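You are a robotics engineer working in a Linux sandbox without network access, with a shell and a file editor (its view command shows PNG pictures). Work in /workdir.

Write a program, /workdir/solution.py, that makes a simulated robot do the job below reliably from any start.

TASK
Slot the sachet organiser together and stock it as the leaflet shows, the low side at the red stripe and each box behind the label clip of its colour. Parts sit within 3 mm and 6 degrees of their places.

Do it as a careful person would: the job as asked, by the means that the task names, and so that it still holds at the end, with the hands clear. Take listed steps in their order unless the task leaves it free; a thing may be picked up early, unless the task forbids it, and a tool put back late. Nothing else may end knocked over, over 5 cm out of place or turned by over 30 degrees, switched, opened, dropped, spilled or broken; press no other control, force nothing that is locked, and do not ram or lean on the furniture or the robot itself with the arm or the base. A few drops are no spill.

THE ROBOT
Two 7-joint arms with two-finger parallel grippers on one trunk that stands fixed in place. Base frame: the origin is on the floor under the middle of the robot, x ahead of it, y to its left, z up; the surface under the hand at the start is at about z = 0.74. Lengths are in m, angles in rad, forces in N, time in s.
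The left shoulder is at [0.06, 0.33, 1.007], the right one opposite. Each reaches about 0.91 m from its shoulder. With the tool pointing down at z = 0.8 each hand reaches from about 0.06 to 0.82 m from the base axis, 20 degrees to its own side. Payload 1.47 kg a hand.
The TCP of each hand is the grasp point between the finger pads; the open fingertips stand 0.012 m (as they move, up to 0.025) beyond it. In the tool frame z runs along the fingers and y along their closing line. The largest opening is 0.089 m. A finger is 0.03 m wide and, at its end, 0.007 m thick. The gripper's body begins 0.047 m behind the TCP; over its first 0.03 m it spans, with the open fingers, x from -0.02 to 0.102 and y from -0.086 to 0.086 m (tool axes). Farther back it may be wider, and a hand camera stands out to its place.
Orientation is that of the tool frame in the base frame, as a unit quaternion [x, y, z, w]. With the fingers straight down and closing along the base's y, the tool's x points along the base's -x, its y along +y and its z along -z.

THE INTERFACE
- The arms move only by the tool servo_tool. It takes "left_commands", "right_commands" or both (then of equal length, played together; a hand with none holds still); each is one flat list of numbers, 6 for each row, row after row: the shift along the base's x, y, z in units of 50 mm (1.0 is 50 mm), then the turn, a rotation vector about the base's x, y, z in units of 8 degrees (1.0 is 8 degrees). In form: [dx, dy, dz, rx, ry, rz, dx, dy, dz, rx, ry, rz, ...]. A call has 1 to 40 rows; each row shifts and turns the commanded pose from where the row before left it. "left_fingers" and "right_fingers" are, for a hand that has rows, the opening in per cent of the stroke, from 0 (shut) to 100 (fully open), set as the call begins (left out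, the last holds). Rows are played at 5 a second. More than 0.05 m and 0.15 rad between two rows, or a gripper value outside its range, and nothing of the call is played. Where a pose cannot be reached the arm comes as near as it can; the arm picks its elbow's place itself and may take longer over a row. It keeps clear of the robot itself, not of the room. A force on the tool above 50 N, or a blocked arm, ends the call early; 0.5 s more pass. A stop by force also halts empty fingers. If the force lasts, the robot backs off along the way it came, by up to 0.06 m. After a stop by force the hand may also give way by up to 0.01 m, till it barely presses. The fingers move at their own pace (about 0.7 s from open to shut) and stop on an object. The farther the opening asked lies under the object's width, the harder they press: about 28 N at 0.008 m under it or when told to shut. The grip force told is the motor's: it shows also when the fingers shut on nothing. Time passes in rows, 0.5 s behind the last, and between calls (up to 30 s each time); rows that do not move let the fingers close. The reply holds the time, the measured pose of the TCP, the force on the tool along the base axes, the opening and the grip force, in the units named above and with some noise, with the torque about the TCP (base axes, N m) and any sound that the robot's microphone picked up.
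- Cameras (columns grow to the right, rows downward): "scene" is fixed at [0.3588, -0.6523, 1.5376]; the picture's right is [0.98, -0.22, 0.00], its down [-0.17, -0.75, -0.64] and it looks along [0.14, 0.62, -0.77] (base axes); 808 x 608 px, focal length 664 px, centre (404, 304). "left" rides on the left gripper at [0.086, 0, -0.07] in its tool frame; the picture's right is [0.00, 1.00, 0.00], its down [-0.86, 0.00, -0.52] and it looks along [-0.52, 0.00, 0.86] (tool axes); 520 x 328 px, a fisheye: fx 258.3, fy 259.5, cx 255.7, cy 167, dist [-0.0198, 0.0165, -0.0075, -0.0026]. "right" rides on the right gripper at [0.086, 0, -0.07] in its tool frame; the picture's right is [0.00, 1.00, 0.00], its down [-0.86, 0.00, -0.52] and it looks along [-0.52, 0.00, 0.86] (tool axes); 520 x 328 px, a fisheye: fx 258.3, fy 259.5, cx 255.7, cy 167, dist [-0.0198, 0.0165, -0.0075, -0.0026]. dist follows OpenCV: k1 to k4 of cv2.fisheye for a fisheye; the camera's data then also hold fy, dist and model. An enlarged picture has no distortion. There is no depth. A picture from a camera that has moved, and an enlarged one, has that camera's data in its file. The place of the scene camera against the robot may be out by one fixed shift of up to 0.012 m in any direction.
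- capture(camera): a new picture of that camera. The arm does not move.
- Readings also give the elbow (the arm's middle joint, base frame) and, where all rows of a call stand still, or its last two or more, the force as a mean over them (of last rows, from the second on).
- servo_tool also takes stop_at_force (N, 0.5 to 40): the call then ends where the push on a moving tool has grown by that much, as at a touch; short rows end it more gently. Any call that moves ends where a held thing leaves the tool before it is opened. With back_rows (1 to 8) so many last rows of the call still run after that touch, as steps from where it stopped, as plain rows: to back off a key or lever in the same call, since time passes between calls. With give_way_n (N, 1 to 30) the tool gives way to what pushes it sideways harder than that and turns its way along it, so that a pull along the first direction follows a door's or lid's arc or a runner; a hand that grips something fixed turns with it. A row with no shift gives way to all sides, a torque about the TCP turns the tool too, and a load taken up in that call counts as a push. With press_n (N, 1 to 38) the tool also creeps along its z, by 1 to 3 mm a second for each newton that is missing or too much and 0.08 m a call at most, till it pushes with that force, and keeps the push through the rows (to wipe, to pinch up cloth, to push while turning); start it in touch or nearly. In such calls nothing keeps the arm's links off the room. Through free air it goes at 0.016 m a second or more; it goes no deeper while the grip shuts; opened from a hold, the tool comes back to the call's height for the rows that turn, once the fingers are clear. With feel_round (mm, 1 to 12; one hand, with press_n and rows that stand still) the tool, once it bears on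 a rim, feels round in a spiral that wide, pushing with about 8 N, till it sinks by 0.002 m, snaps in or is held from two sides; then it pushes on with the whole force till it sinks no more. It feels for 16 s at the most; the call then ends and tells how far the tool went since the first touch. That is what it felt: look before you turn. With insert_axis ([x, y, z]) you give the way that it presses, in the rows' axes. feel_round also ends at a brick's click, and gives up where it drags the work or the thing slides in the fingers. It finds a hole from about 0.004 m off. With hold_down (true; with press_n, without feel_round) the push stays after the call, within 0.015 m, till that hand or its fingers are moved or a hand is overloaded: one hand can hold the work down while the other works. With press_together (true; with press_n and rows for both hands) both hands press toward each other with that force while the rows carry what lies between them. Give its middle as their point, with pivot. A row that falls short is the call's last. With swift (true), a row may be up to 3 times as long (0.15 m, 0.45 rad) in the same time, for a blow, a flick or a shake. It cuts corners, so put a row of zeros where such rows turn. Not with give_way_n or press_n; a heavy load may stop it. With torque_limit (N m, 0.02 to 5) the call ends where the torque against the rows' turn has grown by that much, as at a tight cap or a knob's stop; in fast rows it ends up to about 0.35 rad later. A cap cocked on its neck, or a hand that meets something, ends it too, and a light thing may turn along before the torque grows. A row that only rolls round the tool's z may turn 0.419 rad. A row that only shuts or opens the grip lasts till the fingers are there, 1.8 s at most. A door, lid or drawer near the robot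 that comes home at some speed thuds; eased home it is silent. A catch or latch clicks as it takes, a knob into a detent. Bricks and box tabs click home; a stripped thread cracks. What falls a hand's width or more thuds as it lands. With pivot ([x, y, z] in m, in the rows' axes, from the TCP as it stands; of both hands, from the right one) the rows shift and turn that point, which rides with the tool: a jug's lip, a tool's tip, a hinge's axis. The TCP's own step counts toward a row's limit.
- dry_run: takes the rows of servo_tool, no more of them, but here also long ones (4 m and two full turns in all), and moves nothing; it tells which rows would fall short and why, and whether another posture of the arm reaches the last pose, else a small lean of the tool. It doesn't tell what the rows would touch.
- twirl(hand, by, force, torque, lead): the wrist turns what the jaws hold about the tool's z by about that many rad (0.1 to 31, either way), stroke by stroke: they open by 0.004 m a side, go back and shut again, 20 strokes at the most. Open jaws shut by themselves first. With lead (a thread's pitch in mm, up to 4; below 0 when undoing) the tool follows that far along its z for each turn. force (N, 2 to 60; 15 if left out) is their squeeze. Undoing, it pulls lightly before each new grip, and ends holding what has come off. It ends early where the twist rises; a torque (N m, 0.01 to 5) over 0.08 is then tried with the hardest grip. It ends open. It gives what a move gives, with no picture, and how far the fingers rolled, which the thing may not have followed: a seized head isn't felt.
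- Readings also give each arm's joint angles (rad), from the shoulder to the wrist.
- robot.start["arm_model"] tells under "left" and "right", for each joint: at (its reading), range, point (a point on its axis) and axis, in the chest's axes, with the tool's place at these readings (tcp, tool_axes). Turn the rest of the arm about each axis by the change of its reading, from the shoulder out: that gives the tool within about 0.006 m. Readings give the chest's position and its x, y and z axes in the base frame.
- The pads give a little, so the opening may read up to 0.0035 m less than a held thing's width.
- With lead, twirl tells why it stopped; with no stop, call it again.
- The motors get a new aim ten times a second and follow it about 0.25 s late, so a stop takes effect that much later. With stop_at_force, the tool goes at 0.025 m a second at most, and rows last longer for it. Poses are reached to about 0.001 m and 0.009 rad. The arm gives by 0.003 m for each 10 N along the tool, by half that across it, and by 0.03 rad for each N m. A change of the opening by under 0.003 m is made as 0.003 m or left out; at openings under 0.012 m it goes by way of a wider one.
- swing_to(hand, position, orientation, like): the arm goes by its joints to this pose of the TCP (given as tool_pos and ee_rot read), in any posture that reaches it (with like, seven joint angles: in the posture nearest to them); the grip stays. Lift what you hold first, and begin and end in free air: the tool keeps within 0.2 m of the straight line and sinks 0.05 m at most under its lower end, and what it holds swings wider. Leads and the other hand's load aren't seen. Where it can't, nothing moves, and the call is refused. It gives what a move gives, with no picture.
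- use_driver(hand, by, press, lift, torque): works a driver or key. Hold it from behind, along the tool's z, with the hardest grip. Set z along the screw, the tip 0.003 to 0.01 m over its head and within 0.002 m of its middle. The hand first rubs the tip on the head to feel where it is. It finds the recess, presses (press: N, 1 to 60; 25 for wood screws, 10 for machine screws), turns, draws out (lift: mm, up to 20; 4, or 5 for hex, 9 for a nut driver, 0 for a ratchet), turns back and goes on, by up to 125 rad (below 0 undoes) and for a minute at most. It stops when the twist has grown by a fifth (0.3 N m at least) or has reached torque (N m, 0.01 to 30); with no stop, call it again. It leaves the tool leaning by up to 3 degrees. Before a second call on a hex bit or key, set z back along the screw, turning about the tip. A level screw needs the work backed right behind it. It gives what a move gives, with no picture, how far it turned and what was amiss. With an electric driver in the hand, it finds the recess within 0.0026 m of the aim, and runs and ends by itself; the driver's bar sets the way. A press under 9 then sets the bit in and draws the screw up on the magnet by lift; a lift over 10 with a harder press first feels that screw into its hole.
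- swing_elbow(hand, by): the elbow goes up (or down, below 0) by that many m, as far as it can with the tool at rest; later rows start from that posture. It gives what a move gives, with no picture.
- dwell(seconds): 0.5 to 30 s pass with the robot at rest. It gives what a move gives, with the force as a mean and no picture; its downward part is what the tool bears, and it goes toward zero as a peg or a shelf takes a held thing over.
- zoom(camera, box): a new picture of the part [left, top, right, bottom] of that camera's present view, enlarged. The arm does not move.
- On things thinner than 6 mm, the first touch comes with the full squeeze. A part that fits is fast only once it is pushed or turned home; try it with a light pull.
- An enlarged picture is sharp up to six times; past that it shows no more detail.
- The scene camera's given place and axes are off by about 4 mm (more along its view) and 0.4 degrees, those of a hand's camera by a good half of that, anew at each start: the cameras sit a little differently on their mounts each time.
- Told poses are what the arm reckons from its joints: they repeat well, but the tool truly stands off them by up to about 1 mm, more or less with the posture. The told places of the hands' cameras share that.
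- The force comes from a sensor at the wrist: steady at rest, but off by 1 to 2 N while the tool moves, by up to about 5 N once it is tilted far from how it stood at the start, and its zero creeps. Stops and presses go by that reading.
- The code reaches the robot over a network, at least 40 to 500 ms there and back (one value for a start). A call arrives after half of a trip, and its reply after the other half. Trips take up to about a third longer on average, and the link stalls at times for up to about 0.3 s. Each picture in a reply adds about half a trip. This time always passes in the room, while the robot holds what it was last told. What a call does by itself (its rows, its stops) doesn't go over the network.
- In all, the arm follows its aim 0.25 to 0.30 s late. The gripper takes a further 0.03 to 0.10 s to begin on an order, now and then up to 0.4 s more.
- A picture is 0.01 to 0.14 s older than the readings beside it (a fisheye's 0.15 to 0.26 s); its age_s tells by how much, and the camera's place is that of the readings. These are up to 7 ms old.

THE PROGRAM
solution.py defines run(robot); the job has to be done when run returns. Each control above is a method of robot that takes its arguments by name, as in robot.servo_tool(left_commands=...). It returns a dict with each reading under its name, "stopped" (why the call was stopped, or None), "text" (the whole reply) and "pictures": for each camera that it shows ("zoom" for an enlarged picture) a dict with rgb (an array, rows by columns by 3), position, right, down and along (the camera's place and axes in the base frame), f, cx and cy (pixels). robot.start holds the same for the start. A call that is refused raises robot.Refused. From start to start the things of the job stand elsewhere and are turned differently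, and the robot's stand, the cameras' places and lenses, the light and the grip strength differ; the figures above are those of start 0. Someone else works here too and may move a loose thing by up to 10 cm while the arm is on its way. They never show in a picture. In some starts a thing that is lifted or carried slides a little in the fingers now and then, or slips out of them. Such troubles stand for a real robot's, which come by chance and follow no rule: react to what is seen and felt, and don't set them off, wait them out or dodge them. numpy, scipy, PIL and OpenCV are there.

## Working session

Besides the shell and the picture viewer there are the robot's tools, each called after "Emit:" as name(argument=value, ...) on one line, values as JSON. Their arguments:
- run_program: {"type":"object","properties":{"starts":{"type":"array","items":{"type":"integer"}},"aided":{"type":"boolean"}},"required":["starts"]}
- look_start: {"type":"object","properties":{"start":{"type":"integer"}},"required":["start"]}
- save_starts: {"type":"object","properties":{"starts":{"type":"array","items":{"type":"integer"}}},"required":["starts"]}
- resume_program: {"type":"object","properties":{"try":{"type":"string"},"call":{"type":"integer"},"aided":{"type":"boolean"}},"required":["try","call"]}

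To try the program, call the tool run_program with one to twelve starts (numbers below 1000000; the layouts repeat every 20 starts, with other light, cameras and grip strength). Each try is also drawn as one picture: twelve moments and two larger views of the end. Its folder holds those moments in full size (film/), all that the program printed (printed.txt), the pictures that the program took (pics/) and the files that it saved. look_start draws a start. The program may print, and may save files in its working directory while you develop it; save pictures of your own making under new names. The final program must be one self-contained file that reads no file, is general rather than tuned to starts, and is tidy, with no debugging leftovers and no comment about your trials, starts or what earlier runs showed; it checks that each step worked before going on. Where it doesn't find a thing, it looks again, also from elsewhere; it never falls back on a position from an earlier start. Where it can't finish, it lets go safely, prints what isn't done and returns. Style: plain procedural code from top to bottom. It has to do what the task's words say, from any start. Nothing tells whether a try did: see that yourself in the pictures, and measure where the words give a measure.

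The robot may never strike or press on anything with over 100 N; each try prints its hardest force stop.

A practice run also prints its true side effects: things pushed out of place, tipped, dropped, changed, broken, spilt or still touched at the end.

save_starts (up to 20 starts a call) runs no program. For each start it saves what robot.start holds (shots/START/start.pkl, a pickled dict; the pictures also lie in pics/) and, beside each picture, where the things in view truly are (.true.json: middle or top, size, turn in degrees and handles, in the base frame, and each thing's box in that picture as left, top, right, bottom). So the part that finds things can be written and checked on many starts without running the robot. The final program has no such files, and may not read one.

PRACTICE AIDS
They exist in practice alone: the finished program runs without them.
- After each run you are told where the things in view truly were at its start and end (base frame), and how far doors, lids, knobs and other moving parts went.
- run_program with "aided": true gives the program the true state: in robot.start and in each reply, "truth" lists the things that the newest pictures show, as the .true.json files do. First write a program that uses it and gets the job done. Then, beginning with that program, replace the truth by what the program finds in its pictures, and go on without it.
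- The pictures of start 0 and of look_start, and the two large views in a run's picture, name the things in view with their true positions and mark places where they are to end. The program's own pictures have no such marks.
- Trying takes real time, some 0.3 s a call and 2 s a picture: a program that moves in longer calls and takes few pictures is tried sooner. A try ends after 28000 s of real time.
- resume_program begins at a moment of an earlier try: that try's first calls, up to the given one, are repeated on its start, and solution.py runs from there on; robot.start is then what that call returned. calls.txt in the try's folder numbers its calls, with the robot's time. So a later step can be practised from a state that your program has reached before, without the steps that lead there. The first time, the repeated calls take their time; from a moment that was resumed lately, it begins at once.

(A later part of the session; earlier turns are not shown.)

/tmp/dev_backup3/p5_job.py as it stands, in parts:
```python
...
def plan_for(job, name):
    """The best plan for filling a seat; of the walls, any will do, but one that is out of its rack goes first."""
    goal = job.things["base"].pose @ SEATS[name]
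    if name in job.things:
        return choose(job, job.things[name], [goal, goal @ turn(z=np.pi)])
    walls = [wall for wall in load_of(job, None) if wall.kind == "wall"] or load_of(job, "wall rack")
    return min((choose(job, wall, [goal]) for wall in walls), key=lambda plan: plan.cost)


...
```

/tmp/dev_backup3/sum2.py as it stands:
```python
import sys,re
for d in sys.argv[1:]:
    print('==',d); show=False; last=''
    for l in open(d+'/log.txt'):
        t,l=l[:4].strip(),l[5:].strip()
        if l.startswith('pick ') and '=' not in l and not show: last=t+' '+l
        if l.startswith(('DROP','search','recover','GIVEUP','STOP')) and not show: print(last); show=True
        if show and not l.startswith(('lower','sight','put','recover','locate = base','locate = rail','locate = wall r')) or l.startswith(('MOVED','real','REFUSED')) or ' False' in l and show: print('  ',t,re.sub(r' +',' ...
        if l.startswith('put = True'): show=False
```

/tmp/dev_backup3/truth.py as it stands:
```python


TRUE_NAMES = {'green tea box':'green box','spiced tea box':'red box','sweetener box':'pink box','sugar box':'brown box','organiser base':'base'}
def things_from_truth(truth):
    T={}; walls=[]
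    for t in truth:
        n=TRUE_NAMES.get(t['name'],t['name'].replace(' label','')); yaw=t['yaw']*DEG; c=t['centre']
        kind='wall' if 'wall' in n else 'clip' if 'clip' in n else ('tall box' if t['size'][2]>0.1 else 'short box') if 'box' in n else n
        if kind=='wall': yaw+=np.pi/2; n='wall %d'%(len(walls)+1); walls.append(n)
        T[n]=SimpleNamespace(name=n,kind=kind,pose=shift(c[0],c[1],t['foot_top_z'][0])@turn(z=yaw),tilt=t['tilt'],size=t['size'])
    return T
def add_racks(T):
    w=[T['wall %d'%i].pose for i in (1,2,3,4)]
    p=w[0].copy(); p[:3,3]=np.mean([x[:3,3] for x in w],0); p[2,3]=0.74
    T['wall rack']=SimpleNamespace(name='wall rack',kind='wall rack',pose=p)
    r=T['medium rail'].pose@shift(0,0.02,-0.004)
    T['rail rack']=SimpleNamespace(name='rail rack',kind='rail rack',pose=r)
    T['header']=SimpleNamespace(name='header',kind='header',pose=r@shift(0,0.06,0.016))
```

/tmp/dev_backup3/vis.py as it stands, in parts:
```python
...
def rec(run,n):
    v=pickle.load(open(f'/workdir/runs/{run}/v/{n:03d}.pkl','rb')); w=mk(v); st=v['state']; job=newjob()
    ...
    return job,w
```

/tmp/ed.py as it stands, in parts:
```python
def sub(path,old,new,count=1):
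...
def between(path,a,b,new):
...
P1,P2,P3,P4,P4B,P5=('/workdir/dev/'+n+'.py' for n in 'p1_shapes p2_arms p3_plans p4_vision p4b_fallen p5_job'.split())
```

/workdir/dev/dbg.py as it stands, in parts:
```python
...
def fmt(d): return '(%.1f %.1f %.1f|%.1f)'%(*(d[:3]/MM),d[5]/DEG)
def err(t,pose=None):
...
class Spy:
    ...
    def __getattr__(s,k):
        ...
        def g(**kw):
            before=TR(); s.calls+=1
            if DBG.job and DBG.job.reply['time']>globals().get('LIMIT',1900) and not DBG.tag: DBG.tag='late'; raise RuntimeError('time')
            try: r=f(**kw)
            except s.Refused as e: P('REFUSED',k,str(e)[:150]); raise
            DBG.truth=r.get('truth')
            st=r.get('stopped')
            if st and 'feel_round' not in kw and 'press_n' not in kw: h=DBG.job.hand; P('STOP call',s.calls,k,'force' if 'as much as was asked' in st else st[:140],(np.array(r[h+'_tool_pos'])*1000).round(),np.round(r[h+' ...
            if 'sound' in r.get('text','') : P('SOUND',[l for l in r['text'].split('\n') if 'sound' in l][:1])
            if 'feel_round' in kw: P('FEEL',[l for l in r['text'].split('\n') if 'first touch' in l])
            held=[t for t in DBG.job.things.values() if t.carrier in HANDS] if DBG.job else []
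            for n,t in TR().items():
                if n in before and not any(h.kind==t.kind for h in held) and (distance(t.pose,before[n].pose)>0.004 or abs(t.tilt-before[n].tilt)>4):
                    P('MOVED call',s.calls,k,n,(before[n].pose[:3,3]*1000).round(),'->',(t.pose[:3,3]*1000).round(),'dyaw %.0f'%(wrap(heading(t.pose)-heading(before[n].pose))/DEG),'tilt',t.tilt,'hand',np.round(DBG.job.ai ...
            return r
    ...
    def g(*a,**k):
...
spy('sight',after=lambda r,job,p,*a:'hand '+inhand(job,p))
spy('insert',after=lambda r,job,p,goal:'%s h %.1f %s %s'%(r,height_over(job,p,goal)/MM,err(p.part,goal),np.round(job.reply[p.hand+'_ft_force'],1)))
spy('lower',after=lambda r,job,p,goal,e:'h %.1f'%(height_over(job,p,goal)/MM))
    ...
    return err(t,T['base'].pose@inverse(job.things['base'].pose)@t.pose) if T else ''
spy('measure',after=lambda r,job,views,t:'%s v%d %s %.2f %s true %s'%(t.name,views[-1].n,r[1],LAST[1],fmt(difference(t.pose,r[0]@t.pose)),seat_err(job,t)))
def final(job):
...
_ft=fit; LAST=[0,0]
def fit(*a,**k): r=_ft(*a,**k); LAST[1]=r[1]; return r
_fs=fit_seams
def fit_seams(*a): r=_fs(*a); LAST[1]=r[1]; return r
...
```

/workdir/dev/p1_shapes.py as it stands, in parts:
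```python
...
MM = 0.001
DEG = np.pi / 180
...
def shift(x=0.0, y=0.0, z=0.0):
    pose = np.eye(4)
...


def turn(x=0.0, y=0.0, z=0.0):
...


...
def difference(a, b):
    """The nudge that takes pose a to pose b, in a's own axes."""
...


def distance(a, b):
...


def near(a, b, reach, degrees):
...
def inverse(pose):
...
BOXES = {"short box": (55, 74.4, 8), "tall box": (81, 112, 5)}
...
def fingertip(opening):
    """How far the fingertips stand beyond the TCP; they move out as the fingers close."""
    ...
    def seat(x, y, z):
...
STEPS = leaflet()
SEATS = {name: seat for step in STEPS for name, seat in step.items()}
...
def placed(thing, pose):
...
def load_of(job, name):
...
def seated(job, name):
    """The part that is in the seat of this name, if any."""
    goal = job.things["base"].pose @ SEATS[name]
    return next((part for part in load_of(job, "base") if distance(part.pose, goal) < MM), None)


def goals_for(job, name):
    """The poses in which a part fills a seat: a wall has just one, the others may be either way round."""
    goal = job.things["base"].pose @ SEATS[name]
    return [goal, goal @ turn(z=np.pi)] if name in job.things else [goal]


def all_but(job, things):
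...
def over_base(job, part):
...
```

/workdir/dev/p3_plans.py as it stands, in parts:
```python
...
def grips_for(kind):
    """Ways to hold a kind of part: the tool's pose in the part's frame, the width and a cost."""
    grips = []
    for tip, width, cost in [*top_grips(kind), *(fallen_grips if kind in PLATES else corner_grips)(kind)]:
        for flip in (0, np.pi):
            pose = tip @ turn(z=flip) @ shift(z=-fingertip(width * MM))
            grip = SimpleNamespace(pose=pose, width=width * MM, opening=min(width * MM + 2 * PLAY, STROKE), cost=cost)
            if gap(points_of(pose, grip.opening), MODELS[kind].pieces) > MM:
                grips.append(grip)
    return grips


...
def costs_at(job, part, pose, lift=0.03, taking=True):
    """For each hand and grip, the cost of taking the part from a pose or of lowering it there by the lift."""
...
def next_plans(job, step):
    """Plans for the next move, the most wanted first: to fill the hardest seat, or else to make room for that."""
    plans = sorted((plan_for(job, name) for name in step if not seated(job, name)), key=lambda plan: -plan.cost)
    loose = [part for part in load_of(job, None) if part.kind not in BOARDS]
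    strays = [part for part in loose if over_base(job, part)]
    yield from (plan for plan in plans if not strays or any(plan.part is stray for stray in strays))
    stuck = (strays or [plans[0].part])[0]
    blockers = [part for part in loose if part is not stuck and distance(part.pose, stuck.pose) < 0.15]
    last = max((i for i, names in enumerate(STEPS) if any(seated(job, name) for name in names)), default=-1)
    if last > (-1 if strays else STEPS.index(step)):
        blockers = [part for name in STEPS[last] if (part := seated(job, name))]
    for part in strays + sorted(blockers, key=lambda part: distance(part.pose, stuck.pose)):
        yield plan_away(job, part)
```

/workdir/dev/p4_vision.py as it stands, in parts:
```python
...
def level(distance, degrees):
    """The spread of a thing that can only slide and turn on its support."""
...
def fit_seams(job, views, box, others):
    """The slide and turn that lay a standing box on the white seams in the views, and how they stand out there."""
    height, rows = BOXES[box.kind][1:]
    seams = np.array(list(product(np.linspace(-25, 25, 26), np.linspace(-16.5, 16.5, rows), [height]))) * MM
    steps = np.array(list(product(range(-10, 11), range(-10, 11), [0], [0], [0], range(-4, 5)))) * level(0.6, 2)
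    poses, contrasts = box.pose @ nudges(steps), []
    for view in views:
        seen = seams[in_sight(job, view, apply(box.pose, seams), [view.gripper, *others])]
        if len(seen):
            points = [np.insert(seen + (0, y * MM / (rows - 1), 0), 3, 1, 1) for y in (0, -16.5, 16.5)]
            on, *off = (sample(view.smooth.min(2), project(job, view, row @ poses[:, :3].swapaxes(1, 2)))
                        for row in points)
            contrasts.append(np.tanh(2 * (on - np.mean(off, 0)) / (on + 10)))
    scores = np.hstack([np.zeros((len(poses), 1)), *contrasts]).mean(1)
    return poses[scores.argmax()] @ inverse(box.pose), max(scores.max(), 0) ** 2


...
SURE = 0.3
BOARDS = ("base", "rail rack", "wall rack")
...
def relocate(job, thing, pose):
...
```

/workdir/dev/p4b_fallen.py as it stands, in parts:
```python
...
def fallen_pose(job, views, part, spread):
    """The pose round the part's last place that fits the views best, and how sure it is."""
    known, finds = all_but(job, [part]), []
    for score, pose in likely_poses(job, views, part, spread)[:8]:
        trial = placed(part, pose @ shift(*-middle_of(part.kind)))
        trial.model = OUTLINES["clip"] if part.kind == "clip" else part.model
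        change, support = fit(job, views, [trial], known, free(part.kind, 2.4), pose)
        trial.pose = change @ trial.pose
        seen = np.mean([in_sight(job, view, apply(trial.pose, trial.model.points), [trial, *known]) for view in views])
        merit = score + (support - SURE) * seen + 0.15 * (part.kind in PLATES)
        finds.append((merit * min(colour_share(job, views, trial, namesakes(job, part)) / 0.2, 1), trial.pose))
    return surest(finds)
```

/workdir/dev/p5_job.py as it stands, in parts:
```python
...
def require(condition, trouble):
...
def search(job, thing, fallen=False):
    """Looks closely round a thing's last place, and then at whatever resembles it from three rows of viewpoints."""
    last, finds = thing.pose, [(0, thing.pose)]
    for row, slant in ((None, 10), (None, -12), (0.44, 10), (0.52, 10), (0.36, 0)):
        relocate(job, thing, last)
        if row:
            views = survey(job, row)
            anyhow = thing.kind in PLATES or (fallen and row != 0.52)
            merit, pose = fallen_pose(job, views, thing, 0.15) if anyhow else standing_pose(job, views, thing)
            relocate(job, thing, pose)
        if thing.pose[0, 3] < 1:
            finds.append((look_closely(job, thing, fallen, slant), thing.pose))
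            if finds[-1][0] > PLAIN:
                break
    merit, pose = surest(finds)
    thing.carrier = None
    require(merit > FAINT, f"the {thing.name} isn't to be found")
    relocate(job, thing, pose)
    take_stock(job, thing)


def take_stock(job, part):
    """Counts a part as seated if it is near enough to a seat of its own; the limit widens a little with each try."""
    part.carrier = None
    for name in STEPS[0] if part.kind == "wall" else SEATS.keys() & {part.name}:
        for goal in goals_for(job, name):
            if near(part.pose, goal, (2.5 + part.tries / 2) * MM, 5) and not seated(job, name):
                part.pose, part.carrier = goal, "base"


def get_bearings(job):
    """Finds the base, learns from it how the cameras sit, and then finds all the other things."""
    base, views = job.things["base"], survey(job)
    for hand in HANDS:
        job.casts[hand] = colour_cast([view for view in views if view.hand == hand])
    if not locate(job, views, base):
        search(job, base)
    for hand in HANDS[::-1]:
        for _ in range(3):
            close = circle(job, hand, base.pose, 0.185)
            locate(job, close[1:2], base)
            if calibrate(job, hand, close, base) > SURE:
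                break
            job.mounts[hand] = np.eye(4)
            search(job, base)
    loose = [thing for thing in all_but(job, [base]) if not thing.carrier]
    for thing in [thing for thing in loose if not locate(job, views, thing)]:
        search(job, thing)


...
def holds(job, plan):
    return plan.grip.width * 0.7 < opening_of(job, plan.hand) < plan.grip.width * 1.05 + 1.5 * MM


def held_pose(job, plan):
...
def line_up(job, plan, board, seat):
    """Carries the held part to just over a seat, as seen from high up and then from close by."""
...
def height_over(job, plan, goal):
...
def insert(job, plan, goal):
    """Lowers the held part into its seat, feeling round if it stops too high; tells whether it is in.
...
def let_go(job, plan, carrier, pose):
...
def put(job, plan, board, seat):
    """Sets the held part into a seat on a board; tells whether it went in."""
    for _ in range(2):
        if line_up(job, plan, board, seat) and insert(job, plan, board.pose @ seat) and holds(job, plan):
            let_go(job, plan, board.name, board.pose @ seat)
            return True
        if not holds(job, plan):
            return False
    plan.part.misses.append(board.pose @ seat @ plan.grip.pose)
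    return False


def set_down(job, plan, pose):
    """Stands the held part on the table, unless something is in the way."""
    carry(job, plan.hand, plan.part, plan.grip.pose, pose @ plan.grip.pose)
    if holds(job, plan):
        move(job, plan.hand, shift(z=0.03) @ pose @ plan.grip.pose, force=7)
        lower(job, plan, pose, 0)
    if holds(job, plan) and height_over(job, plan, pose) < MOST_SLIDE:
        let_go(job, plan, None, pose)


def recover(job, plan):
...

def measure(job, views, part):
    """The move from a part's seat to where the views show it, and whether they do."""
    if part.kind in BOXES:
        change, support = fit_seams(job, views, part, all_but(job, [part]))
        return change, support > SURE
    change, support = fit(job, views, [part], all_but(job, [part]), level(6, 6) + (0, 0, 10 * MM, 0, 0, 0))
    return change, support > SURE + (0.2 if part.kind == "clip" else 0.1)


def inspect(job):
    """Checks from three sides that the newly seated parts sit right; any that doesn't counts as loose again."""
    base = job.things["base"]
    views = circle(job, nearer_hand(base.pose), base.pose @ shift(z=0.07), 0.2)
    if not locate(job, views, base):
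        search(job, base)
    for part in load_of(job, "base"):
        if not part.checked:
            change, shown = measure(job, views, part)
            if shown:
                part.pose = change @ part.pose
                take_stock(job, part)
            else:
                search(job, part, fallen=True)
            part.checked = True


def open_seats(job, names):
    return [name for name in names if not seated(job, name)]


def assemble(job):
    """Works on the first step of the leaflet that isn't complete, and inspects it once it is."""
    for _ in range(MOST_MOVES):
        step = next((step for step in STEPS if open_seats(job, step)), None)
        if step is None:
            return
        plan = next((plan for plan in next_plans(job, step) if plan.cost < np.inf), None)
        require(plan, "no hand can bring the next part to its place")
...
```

```bash
cd /workdir; cat > /tmp/e6.py <<'EOF'
exec(open('/tmp/ed.py').read())
sub(P3,'''        for flip in (0, np.pi):
            pose = tip @ turn(z=flip) @ shift(z=-fingertip(width * MM))
''','''        lowest_corner = tip[2, 3] - 16 * MM * abs(tip[2, 0])
        if kind in BOXES and tip[2, 2] < 0 and lowest_corner > (BOXES[kind][0] + 2) * MM:
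            width -= 5  # The fingers meet only the sachets.
        for flip in (0, np.pi):
            pose = tip @ turn(z=flip) @ shift(z=-fingertip(width * MM))
''')
sub(P3,'''    loose = [part for part in load_of(job, None) if part.kind not in BOARDS]
    strays = [part for part in loose if over_base(job, part)]
''','''    seats = {name: seated(job, name) for name in SEATS}
    strays = [part for part in load_of(job, "base") if not any(part is other for other in seats.values())]
''')
sub(P3,'''    blockers = [part for part in loose if part is not stuck and distance(part.pose, stuck.pose) < 0.15]
    last = max((i for i, names in enumerate(STEPS) if any(seated(job, name) for name in names)), default=-1)
    if last > (-1 if strays else STEPS.index(step)):
        blockers = [part for name in STEPS[last] if (part := seated(job, name))]
''','''    blockers = [part for part in load_of(job, None) if part.kind not in BOARDS and part is not stuck
                and distance(part.pose, stuck.pose) < 0.15]
    last = max((i for i, names in enumerate(STEPS) if any(map(seats.get, names))), default=-1)
    if last > (-1 if strays else STEPS.index(step)):
        blockers = [seats[name] for name in STEPS[last] if seats[name]]
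''')
sub(P3,'''    walls = [wall for wall in load_of(job, None) if wall.kind == "wall"] or load_of(job, "wall rack")
    parts = [job.things[name]] if name in job.things else walls
''','''    walls = [wall for wall in strays_of(job) + load_of(job, None) if wall.kind == "wall"] or load_of(job, "wall rack")
    parts = [job.things[name]] if name in job.things else walls
''')
sub(P3,'''    seats = {name: seated(job, name) for name in SEATS}
    strays = [part for part in load_of(job, "base") if not any(part is other for other in seats.values())]
''','''    strays = strays_of(job)
''')
sub(P3,'if any(map(seats.get, names))), default=-1)','if len(open_seats(job, names)) < len(names)), default=-1)')
sub(P3,'[seats[name] for name in STEPS[last] if seats[name]]','[part for name in STEPS[last] if (part := seated(job, name))]')
sub(P3,'for name in step if not seated(job, name))','for name in open_seats(job, step))')
sub(P5,'''def open_seats(job, names):
    return [name for name in names if not seated(job, name)]


''','')
sub(P1,'''def goals_for''','''def open_seats(job, names):
    return [name for name in names if not seated(job, name)]


def strays_of(job):
    """The parts that are on the base, but not in a seat."""
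    names = [part.name for name in SEATS if (part := seated(job, name))]
    return [part for part in load_of(job, "base") if part.name not in names]


def goals_for''')
sub(P1,"distance(part.pose, goal) < MM), None)","distance(part.pose, goal) < 0.1 * MM), None)")
sub(P4,'''"""The slide and turn that lay a standing box on the white seams in the views, and how they stand out there."""''','''"""How well white seams stand out in the views when a standing box is slid onto them, and its pose there."""''')
sub(P4,"return poses[scores.argmax()] @ inverse(box.pose), max(scores.max(), 0) ** 2","return max(scores.max(), 0) ** 2, poses[scores.argmax()]")
sub(P4B,'''    known, finds = all_but(job, [part]), []
''','''    known, finds = all_but(job, [part]), []
    for name in open_seats(job, STEPS[-2] | STEPS[-1]) if part.kind in BOXES else ():
        merit, pose = fit_seams(job, views, placed(part, goals_for(job, name)[0]), known)
        finds.append((2 * merit * (merit > SURE), pose))
''')
sub(P5,'''    last, finds = thing.pose, [(0, thing.pose)]
''','''    thing.carrier, last, finds = None, thing.pose, [(0, thing.pose)]
''')
sub(P5,'''    thing.carrier = None
    require(merit''','''    require(merit''')
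sub(P5,'''    relocate(job, thing, pose)
    take_stock(job, thing)
''','''    relocate(job, thing, pose)
    if thing.kind not in BOARDS:
        take_stock(job, thing)
''')
between(P5,'def take_stock','def get_bearings','''def take_stock(job, part):
    """Counts a part as seated if it is near enough to a seat of its own; the limit widens a little with each try.

    Nothing centres a box in its cell, so it has to be nearer still as long as it is easy to put right.
    """
    part.carrier, limit = None, (2.5 + part.tries / 2) * MM
    if part.kind in BOXES and part.tries < 2 and costs_at(job, part, part.pose).min() < 12:
        limit = 2.3 * MM
    for name in open_seats(job, STEPS[0] if part.kind == "wall" else [part.name]):
        part.pose = next((goal for goal in goals_for(job, name) if near(part.pose, goal, limit, 5)), part.pose)
    if over_base(job, part):
        part.carrier = "base"


''')
sub(P5,'''    for _ in range(2):
        if line_up(job, plan, board, seat) and insert(job, plan, board.pose @ seat) and holds(job, plan):
''','''    for attempt in range(2):
        there = not attempt and near(held_pose(job, plan), board.pose @ seat, 8 * MM, 10)
        if (there or line_up(job, plan, board, seat)) and insert(job, plan, board.pose @ seat) and holds(job, plan):
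''')
sub(P5,'''        let_go(job, plan, None, pose)
''','''        let_go(job, plan, None, pose)
        plan.part.tries = 0
''')
sub(P5,'plan.grip.width * 1.05 + 1.5 * MM','plan.grip.width * 1.1 + 1.5 * MM')
between(P5,'def measure','def inspect','''def measure(job, views, part):
    """Whether the views show a part about where it was put, and its pose there."""
    if part.kind in BOXES:
        support, pose = fit_seams(job, views, part, all_but(job, [part]))
        return support > SURE, pose
    change, support = fit(job, views, [part], all_but(job, [part]), level(6, 6) + (0, 0, 10 * MM, 0, 0, 0))
    return support > SURE + (0.2 if part.kind == "clip" else 0.1), change @ part.pose


''')
sub(P5,'''            change, shown = measure(job, views, part)
            if shown:
                part.pose = change @ part.pose
''','''            shown, pose = measure(job, views, part)
            if shown:
                part.pose = pose
''')
D='/workdir/dev/dbg.py'
sub(D,"views[-1].n,r[1],LAST[1],fmt(difference(t.pose,r[0]@t.pose))","views[-1].n,r[0],LAST[1],fmt(difference(t.pose,r[1]))")
sub(D,"LAST[1]=r[1]; return r\nspy('fallen","LAST[1]=r[0]; return r\nspy('fallen")
sub(D,"'%s h %.1f %s %s'%(r,height_over(job,p,goal)/MM,err(p.part,goal),np.round(job.reply[p.hand+'_ft_force'],1))","'%s h %.1f %s track %s'%(r,height_over(job,p,goal)/MM,err(p.part,goal),(difference(goal,held_pose(job,p))/([MM]*3+[DEG]*3)).round(1))")
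EOF
python3 /tmp/e6.py; sh dev/build.sh p5_job.py truth.py dbg.py; ls runs/020_start125/s | tr '\n' ' '; cat > /tmp/d.py <<'EOF'
exec(open('/workdir/dev/vis.py').read())
job,v=rec('020_start125',88)
for n in ('blue box','yellow box','brown box'):
    t=job.things[n]; p=t.pose; t.pose=p@shift(0.0024,0.0018); C=costs_at(job,t,t.pose); pl=plan_for(job,n); g=pl.grip
    print(n,C.min(1).round(1),pl.way,'%.1f'%pl.cost,(g.pose[:3,3]*1000).round(),g.width); t.pose=p
V=[rec('020_start125',k)[1] for k in (90,91,92)]; t=job.things['blue box']; t.carrier=None; m,p=fallen_pose(job,V,t,0.06); print(m,difference(t.pose,p).round(4))
EOF
python3 /tmp/d.py; python3 dev/t_plan.py 0 3 12 15
```

```text
1775 solution.py
044.pkl 058.pkl 071.pkl 084.pkl 113.pkl 133.pkl 153.pkl 173.pkl 186.pkl 200.pkl 214.pkl 228.pkl 241.pkl 262.pkl 283.pkl 297.pkl 310.pkl 433.pkl 444.pkl 475.pkl 516.pkl 554.pkl 595.pkl 603.pkl 635.pkl 643.pkl 675.pkl 705.pkl blue box [4.1 4.1] directly 7.1 [ -0.   0. 126.] 0.051000000000000004
yellow box [3. 3.] directly 4.1 [ -0.  -8. 106.] 0.051000000000000004
brown box [4.1 4.1] directly 7.1 [ -0.   0. 126.] 0.051000000000000004
1.5507785472735622 [ 1.8000e-03  1.8000e-03  0.0000e+00 -0.0000e+00 -0.0000e+00 -3.1416e+00]Traceback (most recent call last):
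  File "/workdir/dev/t_plan.py", line 27, in <module>
    plans[name]=choose(job,part,[g] if part.kind=='wall' else [g,g@turn(z=np.pi)])
                ~~~~~~^^^^^^^^^^^^^^^^^^^^^^^^^^^^^^^^^^^^^^^^^^^^^^^^^^^^^^^^^^^^
TypeError: choose() missing 1 required positional argument: 'goals'
```

```bash
cd /workdir; sed -i "s/choose(job,part,\[g\]/choose(job,part,'base',[g]/" dev/t_plan.py; sed -i "s/'LIMIT',1900/'LIMIT',1450/" dev/dbg.py; python3 dev/t_plan.py 0 3 12 15; sh dev/build.sh p5_job.py truth.py dbg.py
```

```text
0 truth (0.660 0.043 154) 7.1s green box:10 red box:7
3 found (0.524 0.020 -111) 8.4s red clip:8
12 found (0.680 0.029 75) 8.3s slot 4:NONE low rail:12/by hand pink clip:17/by table red box:8 green box:7
15 truth (0.555 -0.109 6) 8.4s 
1775 solution.py
```

Emit:
run_program(starts=[123,127,132,134], aided=true)

```text
start 123: the program ran to its end; ended at 1019 s after 428 calls; force stops 0; side effects: none; picture: runs/021_start123/film.png
truly, at the start (base frame, m): organiser base middle [0.523, 0.021, 0.747], turned -111.0 degrees; sloping wall middle [0.456, -0.164, 0.797], turned -88.0 degrees; sloping wall middle [0.458, -0.204, 0.797], turned -88.0 degrees; sloping wall middle [0.459, -0.244, 0.797], turned -88.0 degrees; sloping wall middle [0.461, -0.284, 0.797], turned -88.0 degrees; low rail middle [0.424, 0.365, 0.769], turned -97.0 degrees; medium rail middle [0.464, 0.361, 0.778], turned -97.0 degrees; tall rail middle [0.503, 0.356, 0.787], turned -97.0 degrees; green label clip middle [0.363, 0.011, 0.751], turned -115.0 degrees; green tea box middle [0.343, 0.316, 0.777], turned -83.0 degrees; red label clip middle [0.337, -0.104, 0.751], turned -5.0 degrees; spiced tea box middle [0.324, -0.31, 0.777], turned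 -72.0 degrees; pink label clip middle [0.302, 0.192, 0.751], turned -63.0 degrees; sweetener box middle [0.282, 0.387, 0.777], turned 179.0 degrees; brown label clip middle [0.307, -0.031, 0.751], turned -66.0 degrees; sugar box middle [0.423, -0.381, 0.796], turned 55.0 degrees
truly, at the end (base frame, m): organiser base middle [0.523, 0.021, 0.747], turned -111.0 degrees; sloping wall middle [0.562, 0.121, 0.795], turned -111.0 degrees; sloping wall middle [0.536, 0.054, 0.795], turned -111.0 degrees; sloping wall middle [0.511, -0.012, 0.795], turned -111.0 degrees; sloping wall middle [0.485, -0.078, 0.795], turned -111.0 degrees; low rail middle [0.471, 0.042, 0.779], turned 69.0 degrees; medium rail middle [0.524, 0.021, 0.788], turned -111.0 degrees; tall rail middle [0.577, 0.001, 0.797], turned -111.0 degrees; green label clip middle [0.497, 0.109, 0.797], turned -111.0 degrees; green tea box middle [0.523, 0.097, 0.791], turned -111.0 degrees; red label clip middle [0.471, 0.042, 0.797], turned -111.0 degrees; spiced tea box middle [0.496, 0.032, 0.791], turned 68.0 degrees; pink label clip middle [0.446, -0.024, 0.797], turned 69.0 degrees; sweetener box middle [0.473, -0.034, 0.791], turned 69.0 degrees; brown label clip middle [0.55, 0.088, 0.815], turned 69.0 degrees; sugar box middle [0.577, 0.079, 0.81], turned -110.0 degrees
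The organiser is slotted together and stocked.

start 127: the program ran to its end; ended at 1146 s after 453 calls; force stops 0; side effects: none; picture: runs/021_start127/film.png
truly, at the start (base frame, m): organiser base middle [0.489, -0.086, 0.747], turned 1.0 degrees; sloping wall middle [0.57, -0.293, 0.797], turned -87.0 degrees; sloping wall middle [0.572, -0.332, 0.797], turned -87.0 degrees; sloping wall middle [0.575, -0.372, 0.797], turned -87.0 degrees; sloping wall middle [0.577, -0.412, 0.797], turned -87.0 degrees; low rail middle [0.493, 0.169, 0.769], turned -96.0 degrees; medium rail middle [0.532, 0.165, 0.778], turned -96.0 degrees; tall rail middle [0.572, 0.161, 0.787], turned -96.0 degrees; green label clip middle [0.318, -0.065, 0.751], turned -125.0 degrees; green tea box middle [0.299, 0.136, 0.777], turned -111.0 degrees; red label clip middle [0.392, -0.202, 0.751], turned 30.0 degrees; spiced tea box middle [0.301, -0.349, 0.777], turned -88.0 degrees; pink label clip middle [0.385, 0.051, 0.751], turned -3.0 degrees; sweetener box middle [0.366, 0.119, 0.777], turned -94.0 degrees; brown label clip middle [0.351, -0.263, 0.751], turned -42.0 degrees; sugar box middle [0.463, -0.547, 0.796], turned -21.0 degrees
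truly, at the end (base frame, m): organiser base middle [0.489, -0.086, 0.747], turned 1.0 degrees; sloping wall middle [0.383, -0.087, 0.795], turned 0.0 degrees; sloping wall middle [0.454, -0.086, 0.795], turned 0.0 degrees; sloping wall middle [0.525, -0.086, 0.795], turned 0.0 degrees; sloping wall middle [0.596, -0.085, 0.795], turned 0.0 degrees; low rail middle [0.49, -0.143, 0.779], turned -179.0 degrees; medium rail middle [0.49, -0.086, 0.788], turned 1.0 degrees; tall rail middle [0.489, -0.029, 0.797], turned 1.0 degrees; green label clip middle [0.419, -0.143, 0.797], turned -179.0 degrees; green tea box middle [0.418, -0.113, 0.791], turned 1.0 degrees; red label clip middle [0.49, -0.142, 0.797], turned 1.0 degrees; spiced tea box middle [0.489, -0.115, 0.791], turned -179.0 degrees; pink label clip middle [0.561, -0.141, 0.797], turned 1.0 degrees; sweetener box middle [0.561, -0.114, 0.791], turned -179.0 degrees; brown label clip middle [0.419, -0.087, 0.815], turned 1.0 degrees; sugar box middle [0.418, -0.058, 0.81], turned -179.0 degrees
The organiser is slotted together and stocked.

start 132: the program ran to its end; ended at 1488 s after 621 calls; force stops 0; side effects: none; picture: runs/021_start132/film.png
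truly, at the start (base frame, m): organiser base middle [0.681, 0.03, 0.747], turned 74.0 degrees; sloping wall middle [0.6, -0.175, 0.797], turned -82.0 degrees; sloping wall middle [0.605, -0.215, 0.797], turned -82.0 degrees; sloping wall middle [0.611, -0.254, 0.797], turned -82.0 degrees; sloping wall middle [0.617, -0.294, 0.797], turned -82.0 degrees; low rail middle [0.639, 0.384, 0.769], turned -104.0 degrees; medium rail middle [0.678, 0.375, 0.778], turned -104.0 degrees; tall rail middle [0.717, 0.365, 0.787], turned -104.0 degrees; green label clip middle [0.428, -0.007, 0.751], turned -94.0 degrees; green tea box middle [0.445, 0.294, 0.777], turned 178.0 degrees; red label clip middle [0.496, -0.103, 0.751], turned -60.0 degrees; spiced tea box middle [0.468, -0.278, 0.777], turned -102.0 degrees; pink label clip middle [0.51, 0.296, 0.751], turned -121.0 degrees; sweetener box middle [0.472, 0.378, 0.777], turned 148.0 degrees; brown label clip middle [0.542, 0.058, 0.751], turned -91.0 degrees; sugar box middle [0.45, -0.409, 0.796], turned -150.0 degrees
truly, at the end (base frame, m): organiser base middle [0.678, 0.028, 0.747], turned 76.0 degrees; sloping wall middle [0.703, 0.131, 0.795], turned 76.0 degrees; sloping wall middle [0.667, -0.016, 0.8], turned 76.0 degrees; sloping wall middle [0.65, -0.086, 0.797], turned 76.0 degrees; sloping wall middle [0.686, 0.061, 0.795], turned 76.0 degrees; low rail middle [0.731, 0.006, 0.801], turned -104.0 degrees; medium rail middle [0.675, 0.017, 0.813], turned 76.0 degrees; tall rail middle [0.618, 0.026, 0.828], turned 76.0 degrees; green label clip middle [0.428, -0.007, 0.751], turned -94.0 degrees; green tea box middle [0.475, 0.219, 0.777], turned 174.0 degrees; red label clip middle [0.611, -0.401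, 0.751], turned 90.0 degrees; spiced tea box middle [0.468, -0.278, 0.777], turned -102.0 degrees; pink label clip middle [0.746, 0.07, 0.833], turned -103.0 degrees; sweetener box middle [0.472, 0.378, 0.777], turned 148.0 degrees; brown label clip middle [0.542, 0.058, 0.751], turned -91.0 degrees; sugar box middle [0.45, -0.409, 0.796], turned -150.0 degrees
Stopped, because time. Not done: green clip, red clip, brown clip, blue clip, yellow clip, header, brown box, blue box, yellow box, green box, red box, pink box

start 134: the program ran to its end; ended at 1093 s after 396 calls; force stops 0; side effects: none; picture: runs/021_start134/film.png
truly, at the start (base frame, m): organiser base middle [0.582, 0.051, 0.747], turned -177.0 degrees; sloping wall middle [0.58, -0.098, 0.797], turned -93.0 degrees; sloping wall middle [0.578, -0.138, 0.797], turned -93.0 degrees; sloping wall middle [0.575, -0.177, 0.797], turned -93.0 degrees; sloping wall middle [0.573, -0.217, 0.797], turned -93.0 degrees; low rail middle [0.603, 0.285, 0.769], turned -89.0 degrees; medium rail middle [0.643, 0.286, 0.778], turned -89.0 degrees; tall rail middle [0.683, 0.287, 0.787], turned -89.0 degrees; green label clip middle [0.371, 0.08, 0.751], turned -70.0 degrees; green tea box middle [0.508, 0.318, 0.777], turned -68.0 degrees; red label clip middle [0.363, -0.053, 0.751], turned -88.0 degrees; spiced tea box middle [0.371, -0.278, 0.777], turned -88.0 degrees; pink label clip middle [0.464, 0.188, 0.751], turned -69.0 degrees; sweetener box middle [0.438, 0.274, 0.777], turned -89.0 degrees; brown label clip middle [0.421, -0.064, 0.751], turned -4.0 degrees; sugar box middle [0.499, -0.407, 0.796], turned -126.0 degrees
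truly, at the end (base frame, m): organiser base middle [0.582, 0.051, 0.747], turned -177.0 degrees; sloping wall middle [0.476, 0.045, 0.795], turned -177.0 degrees; sloping wall middle [0.689, 0.056, 0.795], turned -177.0 degrees; sloping wall middle [0.547, 0.049, 0.795], turned -177.0 degrees; sloping wall middle [0.618, 0.053, 0.795], turned -177.0 degrees; low rail middle [0.58, 0.107, 0.779], turned -177.0 degrees; medium rail middle [0.583, 0.05, 0.788], turned -177.0 degrees; tall rail middle [0.586, -0.006, 0.797], turned -177.0 degrees; green label clip middle [0.651, 0.111, 0.797], turned -177.0 degrees; green tea box middle [0.653, 0.082, 0.791], turned 3.0 degrees; red label clip middle [0.58, 0.108, 0.797], turned 3.0 degrees; spiced tea box middle [0.582, 0.079, 0.791], turned -177.0 degrees; pink label clip middle [0.51, 0.104, 0.797], turned 3.0 degrees; sweetener box middle [0.511, 0.076, 0.791], turned 3.0 degrees; brown label clip middle [0.654, 0.054, 0.815], turned 3.0 degrees; sugar box middle [0.655, 0.026, 0.81], turned -177.0 degrees
The organiser is slotted together and stocked.
```

```bash
cd /workdir; python3 dev/sum2.py runs/021_start123 runs/021_start127 runs/021_start134 | cut -c1-150
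```

```text
== runs/021_start123
384 pick yellow clip left cost 1.0 grip [-4 0 33] lean -10 call 167
   395 STOP call 173 stopped in row 8 (left hand): the held thing left the tool; the commanded pose is now the measured one [382 10 899] [0 -1 1]
   398 put = False
   408 fp yellow clip v52-54 0.94 mid [278 40 746] tilt 92
   420 fp yellow clip v52-57 0.87 mid [277 40 746] tilt 89
   420 search = yellow clip on None mid [277 40 746] tilt 89
   420 pick yellow clip right cost 19.7 grip [-0 -24 27] lean 60 call 188 by table
   434 locate = yellow clip v58 True 0.87 err
   443 pick = True w 34.0
   443 set_down [0.43 0.17 0.74]
   462 set_down = None
   462 pick brown clip right cost 1.1 grip [4 0 33] lean 10 call 200
   465 locate = brown clip v59 True 0.45/0.45 err (0.2 1.6 0.0|-0.3)
   475 pick = True (0.7 -0.1 -0.2|0.6) w 12.0
   491 insert = True h 0.3 (-0.7 0.0 0.0|0.2) track [-1.3 0 0.3 0.1 0.3 -0.1]
   866 REFUSED swing_to it found no way there; nothing moved
   875 MOVED call 375 green box [343 316 740] -> [362 389 740] dyaw -5 tilt 0 hand [312 280 947]
866 pick green box right cost 3.3 grip [0 16 84] lean -20 call 370
   899 fp green box v103-105 0.81 mid [362 390 776] tilt 1 TRUE d [-0 -1 1] tilt 0
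   917 fp green box v103-108 0.86 mid [363 390 777] tilt 0 TRUE d [-1 -1 0] tilt 0
   917 search = green box on None mid [363 390 777] tilt 0 TRUE d [-1 -1 0] tilt 0
   917 pick = False (-639.9 -841.2 34.0|59.2) w 67.2
   917 pick green box left cost 4.5 grip [-0 8 85] lean 0 call 392
   924 locate = green box v109 True 0.75 err (-0.2 0.6 0.5|-0.4)
   932 pick = True (-0.2 0.3 0.0|-0.3) w 50.8
   951 insert = True h -0.1 (-0.9 0.4 0.0|0.0) track [-0.6 -0.1 -0.1 0.1 -0.1 0.2]
   FINAL worst [('brown box', 2.5), ('green clip', 1.8), ('pink box', 1.7)] 1.0
   1019 real 1504 s, calls 428, views 117
   The organiser is slotted together and stocked.
== runs/021_start127
   397 MOVED call 159 pink box [366 119 740] -> [417 168 740] dyaw 1 tilt 0 hand [410 50 912]
458 pick blue clip left cost 1.1 grip [0 0 29] lean 0 call 182
   485 fp blue clip v55-57 0.91 mid [328 17 751] tilt 0
   497 fp blue clip v55-60 0.81 mid [328 17 751] tilt 0
   497 search = blue clip on None mid [328 17 751] tilt 0
   497 pick = False w 88.7
   497 pick blue clip left cost 1.3 grip [0 0 29] lean 0 call 201
   506 locate = blue clip v61 True 0.75 err
   508 STOP call 205 force [328 16 800] [-1 -0 0]
   526 fp blue clip v62-64 0.90 mid [328 17 751] tilt 1
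   540 fp blue clip v62-67 0.79 mid [328 17 751] tilt 0
   540 search = blue clip on None mid [328 17 751] tilt 0
   540 pick = False w 88.4
   540 pick blue clip left cost 6.2 grip [0 0 29] lean 0 call 220
   547 locate = blue clip v68 True 0.85 err
   549 STOP call 224 force [328 16 799] [-1 -0 0]
   570 fp blue clip v69-71 0.91 mid [328 17 751] tilt 0
   584 fp blue clip v69-74 0.80 mid [328 17 751] tilt 0
   584 search = blue clip on None mid [328 17 751] tilt 0
   584 pick = False w 88.7
   584 pick blue clip left cost 6.3 grip [4 0 33] lean -10 call 239
   593 locate = blue clip v75 True 0.82 err
   595 STOP call 243 force [323 9 800] [-1 0 0]
   613 fp blue clip v76-78 0.89 mid [328 17 751] tilt 0
   626 fp blue clip v76-81 0.79 mid [328 17 751] tilt 0
   626 search = blue clip on None mid [328 17 751] tilt 0
   626 pick = False w 88.4
   626 pick blue clip left cost 10.8 grip [-4 0 34] lean 30 call 258
   636 locate = blue clip v82 True 0.83 err
   646 pick = True w 11.9
   660 insert = True h -0.2 track [0.2 -1 -0.2 -0.2 -0.1 -0.1]
1081 pick pink box right cost 3.2 grip [-0 -12 85] lean 10 call 430
   1087 pick = False (52.2 -32.4 -124.7|0.9) w 56.1
   1087 pick pink box right cost 3.2 grip [-0 -12 85] lean -10 call 432
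   1094 locate = pink box v126 True 0.72 err (-0.3 -1.0 0.0|-0.1)
   1104 pick = True (0.6 -1.0 -0.4|-0.0) w 50.7
   1125 insert = True h 0.6 (1.2 -0.8 -0.0|0.4) track [1.4 0.3 0.6 0.1 0 0.2]
   FINAL worst [('green box', 2.7), ('green clip', 1.2), ('tall rail', 1.0)] 1.0
   1146 real 1597 s, calls 453, views 131
   The organiser is slotted together and stocked.
== runs/021_start134
   570 MOVED call 212 red clip [363 -53 740] -> [367 -120 740] dyaw 1 tilt 0 hand [363 -53 912]
561 pick red clip left cost 0.8 grip [0 0 29] lean 0 call 207
   597 fp red clip v61-63 0.68 mid [367 -120 751] tilt 3 TRUE d [0 0 -0] tilt 0
   610 fp red clip v61-66 0.70 mid [367 -120 751] tilt 2 TRUE d [0 0 -0] tilt 0
   610 search = red clip on None mid [367 -120 751] tilt 2 TRUE d [0 0 -0] tilt 0
   610 pick = False (559.3 498.6 -311.8|35.8) w 27.9
   610 pick red clip right cost 1.2 grip [-4 0 33] lean -10 call 230
   616 locate = red clip v67 True 0.53 err (-0.2 -0.2 -0.4|-0.5)
   626 pick = True (-0.2 -0.3 -0.1|-0.5) w 12.0
   644 insert = True h 0.1 (0.9 0.6 0.0|-0.0) tilt 1 track [0.7 1 0.1 0.2 -0.4 -0 ]
   FINAL worst [('pink clip', 1.9), ('red box', 1.5), ('green box', 1.5)] 0.0
   1093 real 1575 s, calls 396, views 109
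   The organiser is slotted together and stocked.
```

```bash
cd /workdir; awk '$1>=60 && $1<=620' runs/021_start132/log.txt | grep -v "lower =\|put $\|locate = .*rack" | sed 's/  */ /g; s/\. / /g' | cut -c1-135 | head -110
```

```text
 79 pick = False (31.9 -2.0 -112.4|-0.4) w 88.8
 79 pick wall 1 left cost 15.8 grip [-33 0 57.] lean -20 call 33 by hand
 90 pick = False (32.7 -0.5 -106.7|-0.2) w 88.8
 90 pick wall 1 left cost 15.0 grip [-48 0 52.] lean 20 call 35 by hand
 109 pick = True (-0.5 0.1 0.0|-0.2) w 4.8
 109 hand_over at [0.36 0 0.963] yaw -90 to [52 0 92.] lean -30 call 40
 130 hand_over = True (1.8 0.6 0.9|-0.0) w 4.8
 140 locate = base v19 True 0.62 err (0.2 -1.8 0.0|-0.4)
 140 sight = hand (4.4 4.4 -3.7|-0.1) tilt 6 w 4.8
 145 locate = base v20 True 0.60 err (-0.6 -0.1 0.0|-0.5)
 145 sight = hand (1.1 0.7 0.2|-0.2) w 4.8
 150 insert = True h 0.1 (0.2 1.4 0.0|-0.5) track [-0.9 0.7 0.1 -0.4 0.3 -0.1]
 154 put = True (0.4 0.4 0.0|-0.5)
 154 pick wall 4 right cost 2.7 grip [ 4 0 74.] lean -10 call 59 directly
 165 pick = True (1.4 -0.4 -0.4|-0.3) w 5.2
 171 locate = base v22 True 0.59 err (0.3 -1.2 0.0|-0.4)
 171 sight = hand (6.7 7.0 -6.1|0.9) tilt 8 w 4.8
 176 locate = base v23 True 0.70 err (-1.2 -0.2 0.0|-0.5)
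 176 sight = hand (3.4 3.2 -3.0|-0.1) tilt 4 w 4.8
 180 insert = True h -0.1 (0.5 0.5 0.0|-0.5) track [-1.2 -0 -0.1 0 0.1 -0.2]
 184 put = True (0.5 0.5 0.0|-0.5)
 184 pick wall 2 right cost 1.0 grip [ 4 0 74.] lean -10 call 72 directly
 195 pick = True (1.7 -0.5 -0.3|0.1) w 4.8
 201 locate = base v25 True 0.71 err (-1.2 -0.1 0.0|-0.4)
 201 sight = hand (1.2 0.6 -0.7|-0.3) w 4.8
 206 locate = base v26 True 0.61 err (-0.9 -0.4 0.0|-0.5)
 206 sight = hand (0.3 -0.0 -0.8|0.2) w 4.8
 210 insert = True h 0.2 (0.1 0.9 0.0|0.5) track [-1.5 0.1 0.2 -0.1 0.2 0.2]
 213 put = True (0.1 0.9 0.0|0.5)
 213 pick wall 3 right cost 0.1 grip [ 0 0 67.] lean 0 call 85 directly
 224 pick = True (0.4 -0.1 -0.3|-0.1) w 4.8
 230 locate = base v28 True 0.77 err (-0.3 -0.7 0.0|-0.6)
 230 sight = hand (0.9 -0.1 -0.1|-0.4) w 4.8
 235 locate = base v29 True 0.75 err (-0.6 -1.4 0.0|-0.7)
 235 sight = hand (1.9 0.4 -1.2|-0.3) w 4.8
 239 insert = True h -0.1 (-0.4 0.2 0.0|-0.7) track [-1.7 0 -0.1 0 -0 -0.3]
 242 put = True (-0.4 0.2 0.0|-0.7)
 242 inspect 
 257 locate = base v32 True 0.52 err (-1.3 -1.4 0.0|-0.3)
 257 measure = wall 1 v32 True 0.68 (0.0 0.9 1.2|0.0) true (1.5 -0.2 0.0|0.0)
 257 measure = wall 2 v32 True 0.58 (0.1 0.0 -0.1|0.3) true (0.2 -0.1 0.0|1.0)
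 257 measure = wall 3 v32 True 0.62 (0.3 -0.3 -0.2|0.1) true (-0.2 -0.5 0.0|0.0)
 257 measure = wall 4 v32 True 0.55 (-0.0 -0.1 0.5|0.0) true (1.0 -0.6 0.0|0.0)
 257 pick tall rail left cost 0.0 grip [ 0 0 79.] lean 0 call 106 directly
 279 pick = True (0.9 0.3 -0.1|0.4) w 4.8
 286 locate = base v34 True 0.55 err (-1.3 -0.9 0.0|-0.3)
 286 sight = hand (0.2 -0.1 0.0|-0.2) w 4.8
 287 locate = base v35 True 0.56 err (-1.0 -1.4 0.0|-0.3)
 287 sight = hand (0.9 -0.2 0.2|-0.2) w 4.8
 295 insert = True h -0.0 (-0.5 -1.1 0.0|-0.3) track [-1.3 -0.7 -0 0 0 0.1]
 298 put = True (-0.5 -1.1 0.0|-0.3)
 298 inspect 
 310 locate = base v38 True 0.50 err (-1.2 -1.5 0.0|-0.2)
 310 measure = tall rail v38 True 0.74 (1.0 0.1 0.8|0.1) true (0.2 0.3 -0.0|0.0)
 310 pick medium rail left cost 1.0 grip [ 4 0 64.] lean -10 call 126 directly
 331 pick = True (1.0 0.3 -0.4|0.4) w 4.8
 338 locate = base v40 True 0.53 err (-0.1 -1.3 0.0|-0.3)
 338 sight = hand (0.6 -0.2 -0.2|-0.3) w 4.8
 340 locate = base v41 True 0.55 err (-0.8 -1.5 0.0|-0.2)
 340 sight = hand (0.4 0.1 -1.2|-0.1) w 4.8
 347 insert = True h 0.4 (0.2 -1.2 0.0|-0.2) track [-1 -0.9 0.4 -0.3 0 0 ]
 350 put = True (0.2 -1.2 0.0|-0.2)
 350 inspect 
 362 locate = base v44 True 0.48/0.48 err (-1.2 -1.8 0.0|-0.2)
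 362 measure = medium rail v44 True 0.63 (0.1 0.3 2.4|-0.0) true (1.0 0.3 0.0|0.0)
 362 pick low rail left cost 12.5 grip [-8 0 53.] lean -20 call 146 by hand
 383 pick = True (0.2 -0.0 0.1|0.5) w 4.8
 383 hand_over at [0.36 0 0.987] yaw -90 to [73 0 53.] lean -20 call 151
 405 hand_over = True (0.8 0.6 -0.7|-0.1) w 4.8
 408 locate = base v47 True 0.48/0.48 err (-4.1 -0.4 0.0|-0.5)
 408 sight = hand (0.9 1.0 -1.3|-0.1) w 4.8
 413 locate = base v48 True 0.63 err (-2.2 -2.0 0.0|-0.5)
 413 sight = hand (1.1 0.9 -1.2|0.3) w 4.8
 419 insert = True h 0.0 (1.0 1.7 0.0|0.5) track [-0.2 1.3 0 0.2 0.3 0 ]
 422 put = True (1.2 0.7 0.0|-0.5)
 422 inspect 
 438 locate = base v51 True 0.47/0.47 0.03 err (-1.3 -1.7 0.0|-0.3)
 438 measure = low rail v51 True 0.70 (-0.4 -0.4 1.1|0.0) true (-1.4 -1.2 -0.0|0.0)
 438 pick pink clip left cost 17.3 grip [-0 -4 32.] lean -10 call 177 by table
 448 locate = pink clip v52 True 0.69 err (-0.3 -1.4 0.0|0.1)
 450 MOVED call 181 servo_tool green box [445 294 740.] -> [464 202 740.] dyaw -1 tilt 0 hand [520 290 912.]
 457 pick = True (-0.2 -2.0 -0.3|0.2) w 34.0
 457 set_down [0.5 0.16 0.74]
 472 set_down = None (1.0 -2.0 0.0|0.0)
 472 pick pink clip right cost 8.7 grip [-16 0 31.] lean 40 call 188 directly
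 479 locate = pink clip v53 True 0.76 err (1.0 -0.9 0.0|-0.1)
 480 STOP call 193 servo_tool force [453 159 830.] [1 0 0.]
 486 search pink clip call 194
 500 fallen_pose = pink clip v54-56 0.68 mid [501 160 751.] tilt 1 TRUE d [ 0 -2 -0.] tilt 0
 511 fallen_pose = pink clip v54-59 0.68 mid [500 159 751.] tilt 1 TRUE d [ 1 -1 -0.] tilt 0
 511 search = pink clip on None mid [500 159 751.] tilt 1 TRUE d [ 1 -1 -0.] tilt 0
 511 pick = False (-195.5 630.5 -563.4|57.4) w 28.1
 511 pick pink clip right cost 9.2 grip [-20 0 34.] lean -30 call 209 directly
 521 locate = pink clip v60 True 0.81 err (0.4 -2.2 -0.2|0.0)
 522 STOP call 214 servo_tool force [455 161 832.] [ 0 0 -0.]
 527 search pink clip call 215
 540 fallen_pose = pink clip v61-63 0.66 mid [500 160 751.] tilt 1 TRUE d [ 1 -2 0.] tilt 0
 551 fallen_pose = pink clip v61-66 0.66 mid [501 160 751.] tilt 1 TRUE d [ 0 -2 0.] tilt 0
 551 search = pink clip on None mid [501 160 751.] tilt 1 TRUE d [ 0 -2 0.] tilt 0
 551 pick = False (598.9 -631.6 0.4|57.3) w 28.1
 551 pick pink clip right cost 14.2 grip [16 0 31.] lean 40 call 229 directly
 564 locate = pink clip v67 True 0.78 err (-1.4 0.7 0.2|-0.1)
 566 STOP call 234 servo_tool force [459 158 799.] [ 0 0 -1.]
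 566 MOVED call 234 servo_tool green box [465 206 740.] -> [472 214 740.] dyaw -2 tilt 0 hand [450 159 912.]
 573 search pink clip call 235
 586 fallen_pose = pink clip v68-70 0.67 mid [500 160 751.] tilt 3 TRUE d [ 1 -2 -0.] tilt 0
 597 fallen_pose = pink clip v68-73 0.63 mid [501 160 751.] tilt 1 TRUE d [ 0 -2 0.] tilt 0
 597 search = pink clip on None mid [501 160 751.] tilt 1 TRUE d [ 0 -2 0.] tilt 0
 597 pick = False (195.2 -631.7 -562.4|57.2) w 28.1
 597 pick pink clip right cost 14.6 grip [-20 0 34.] lean -30 call 249 directly
```

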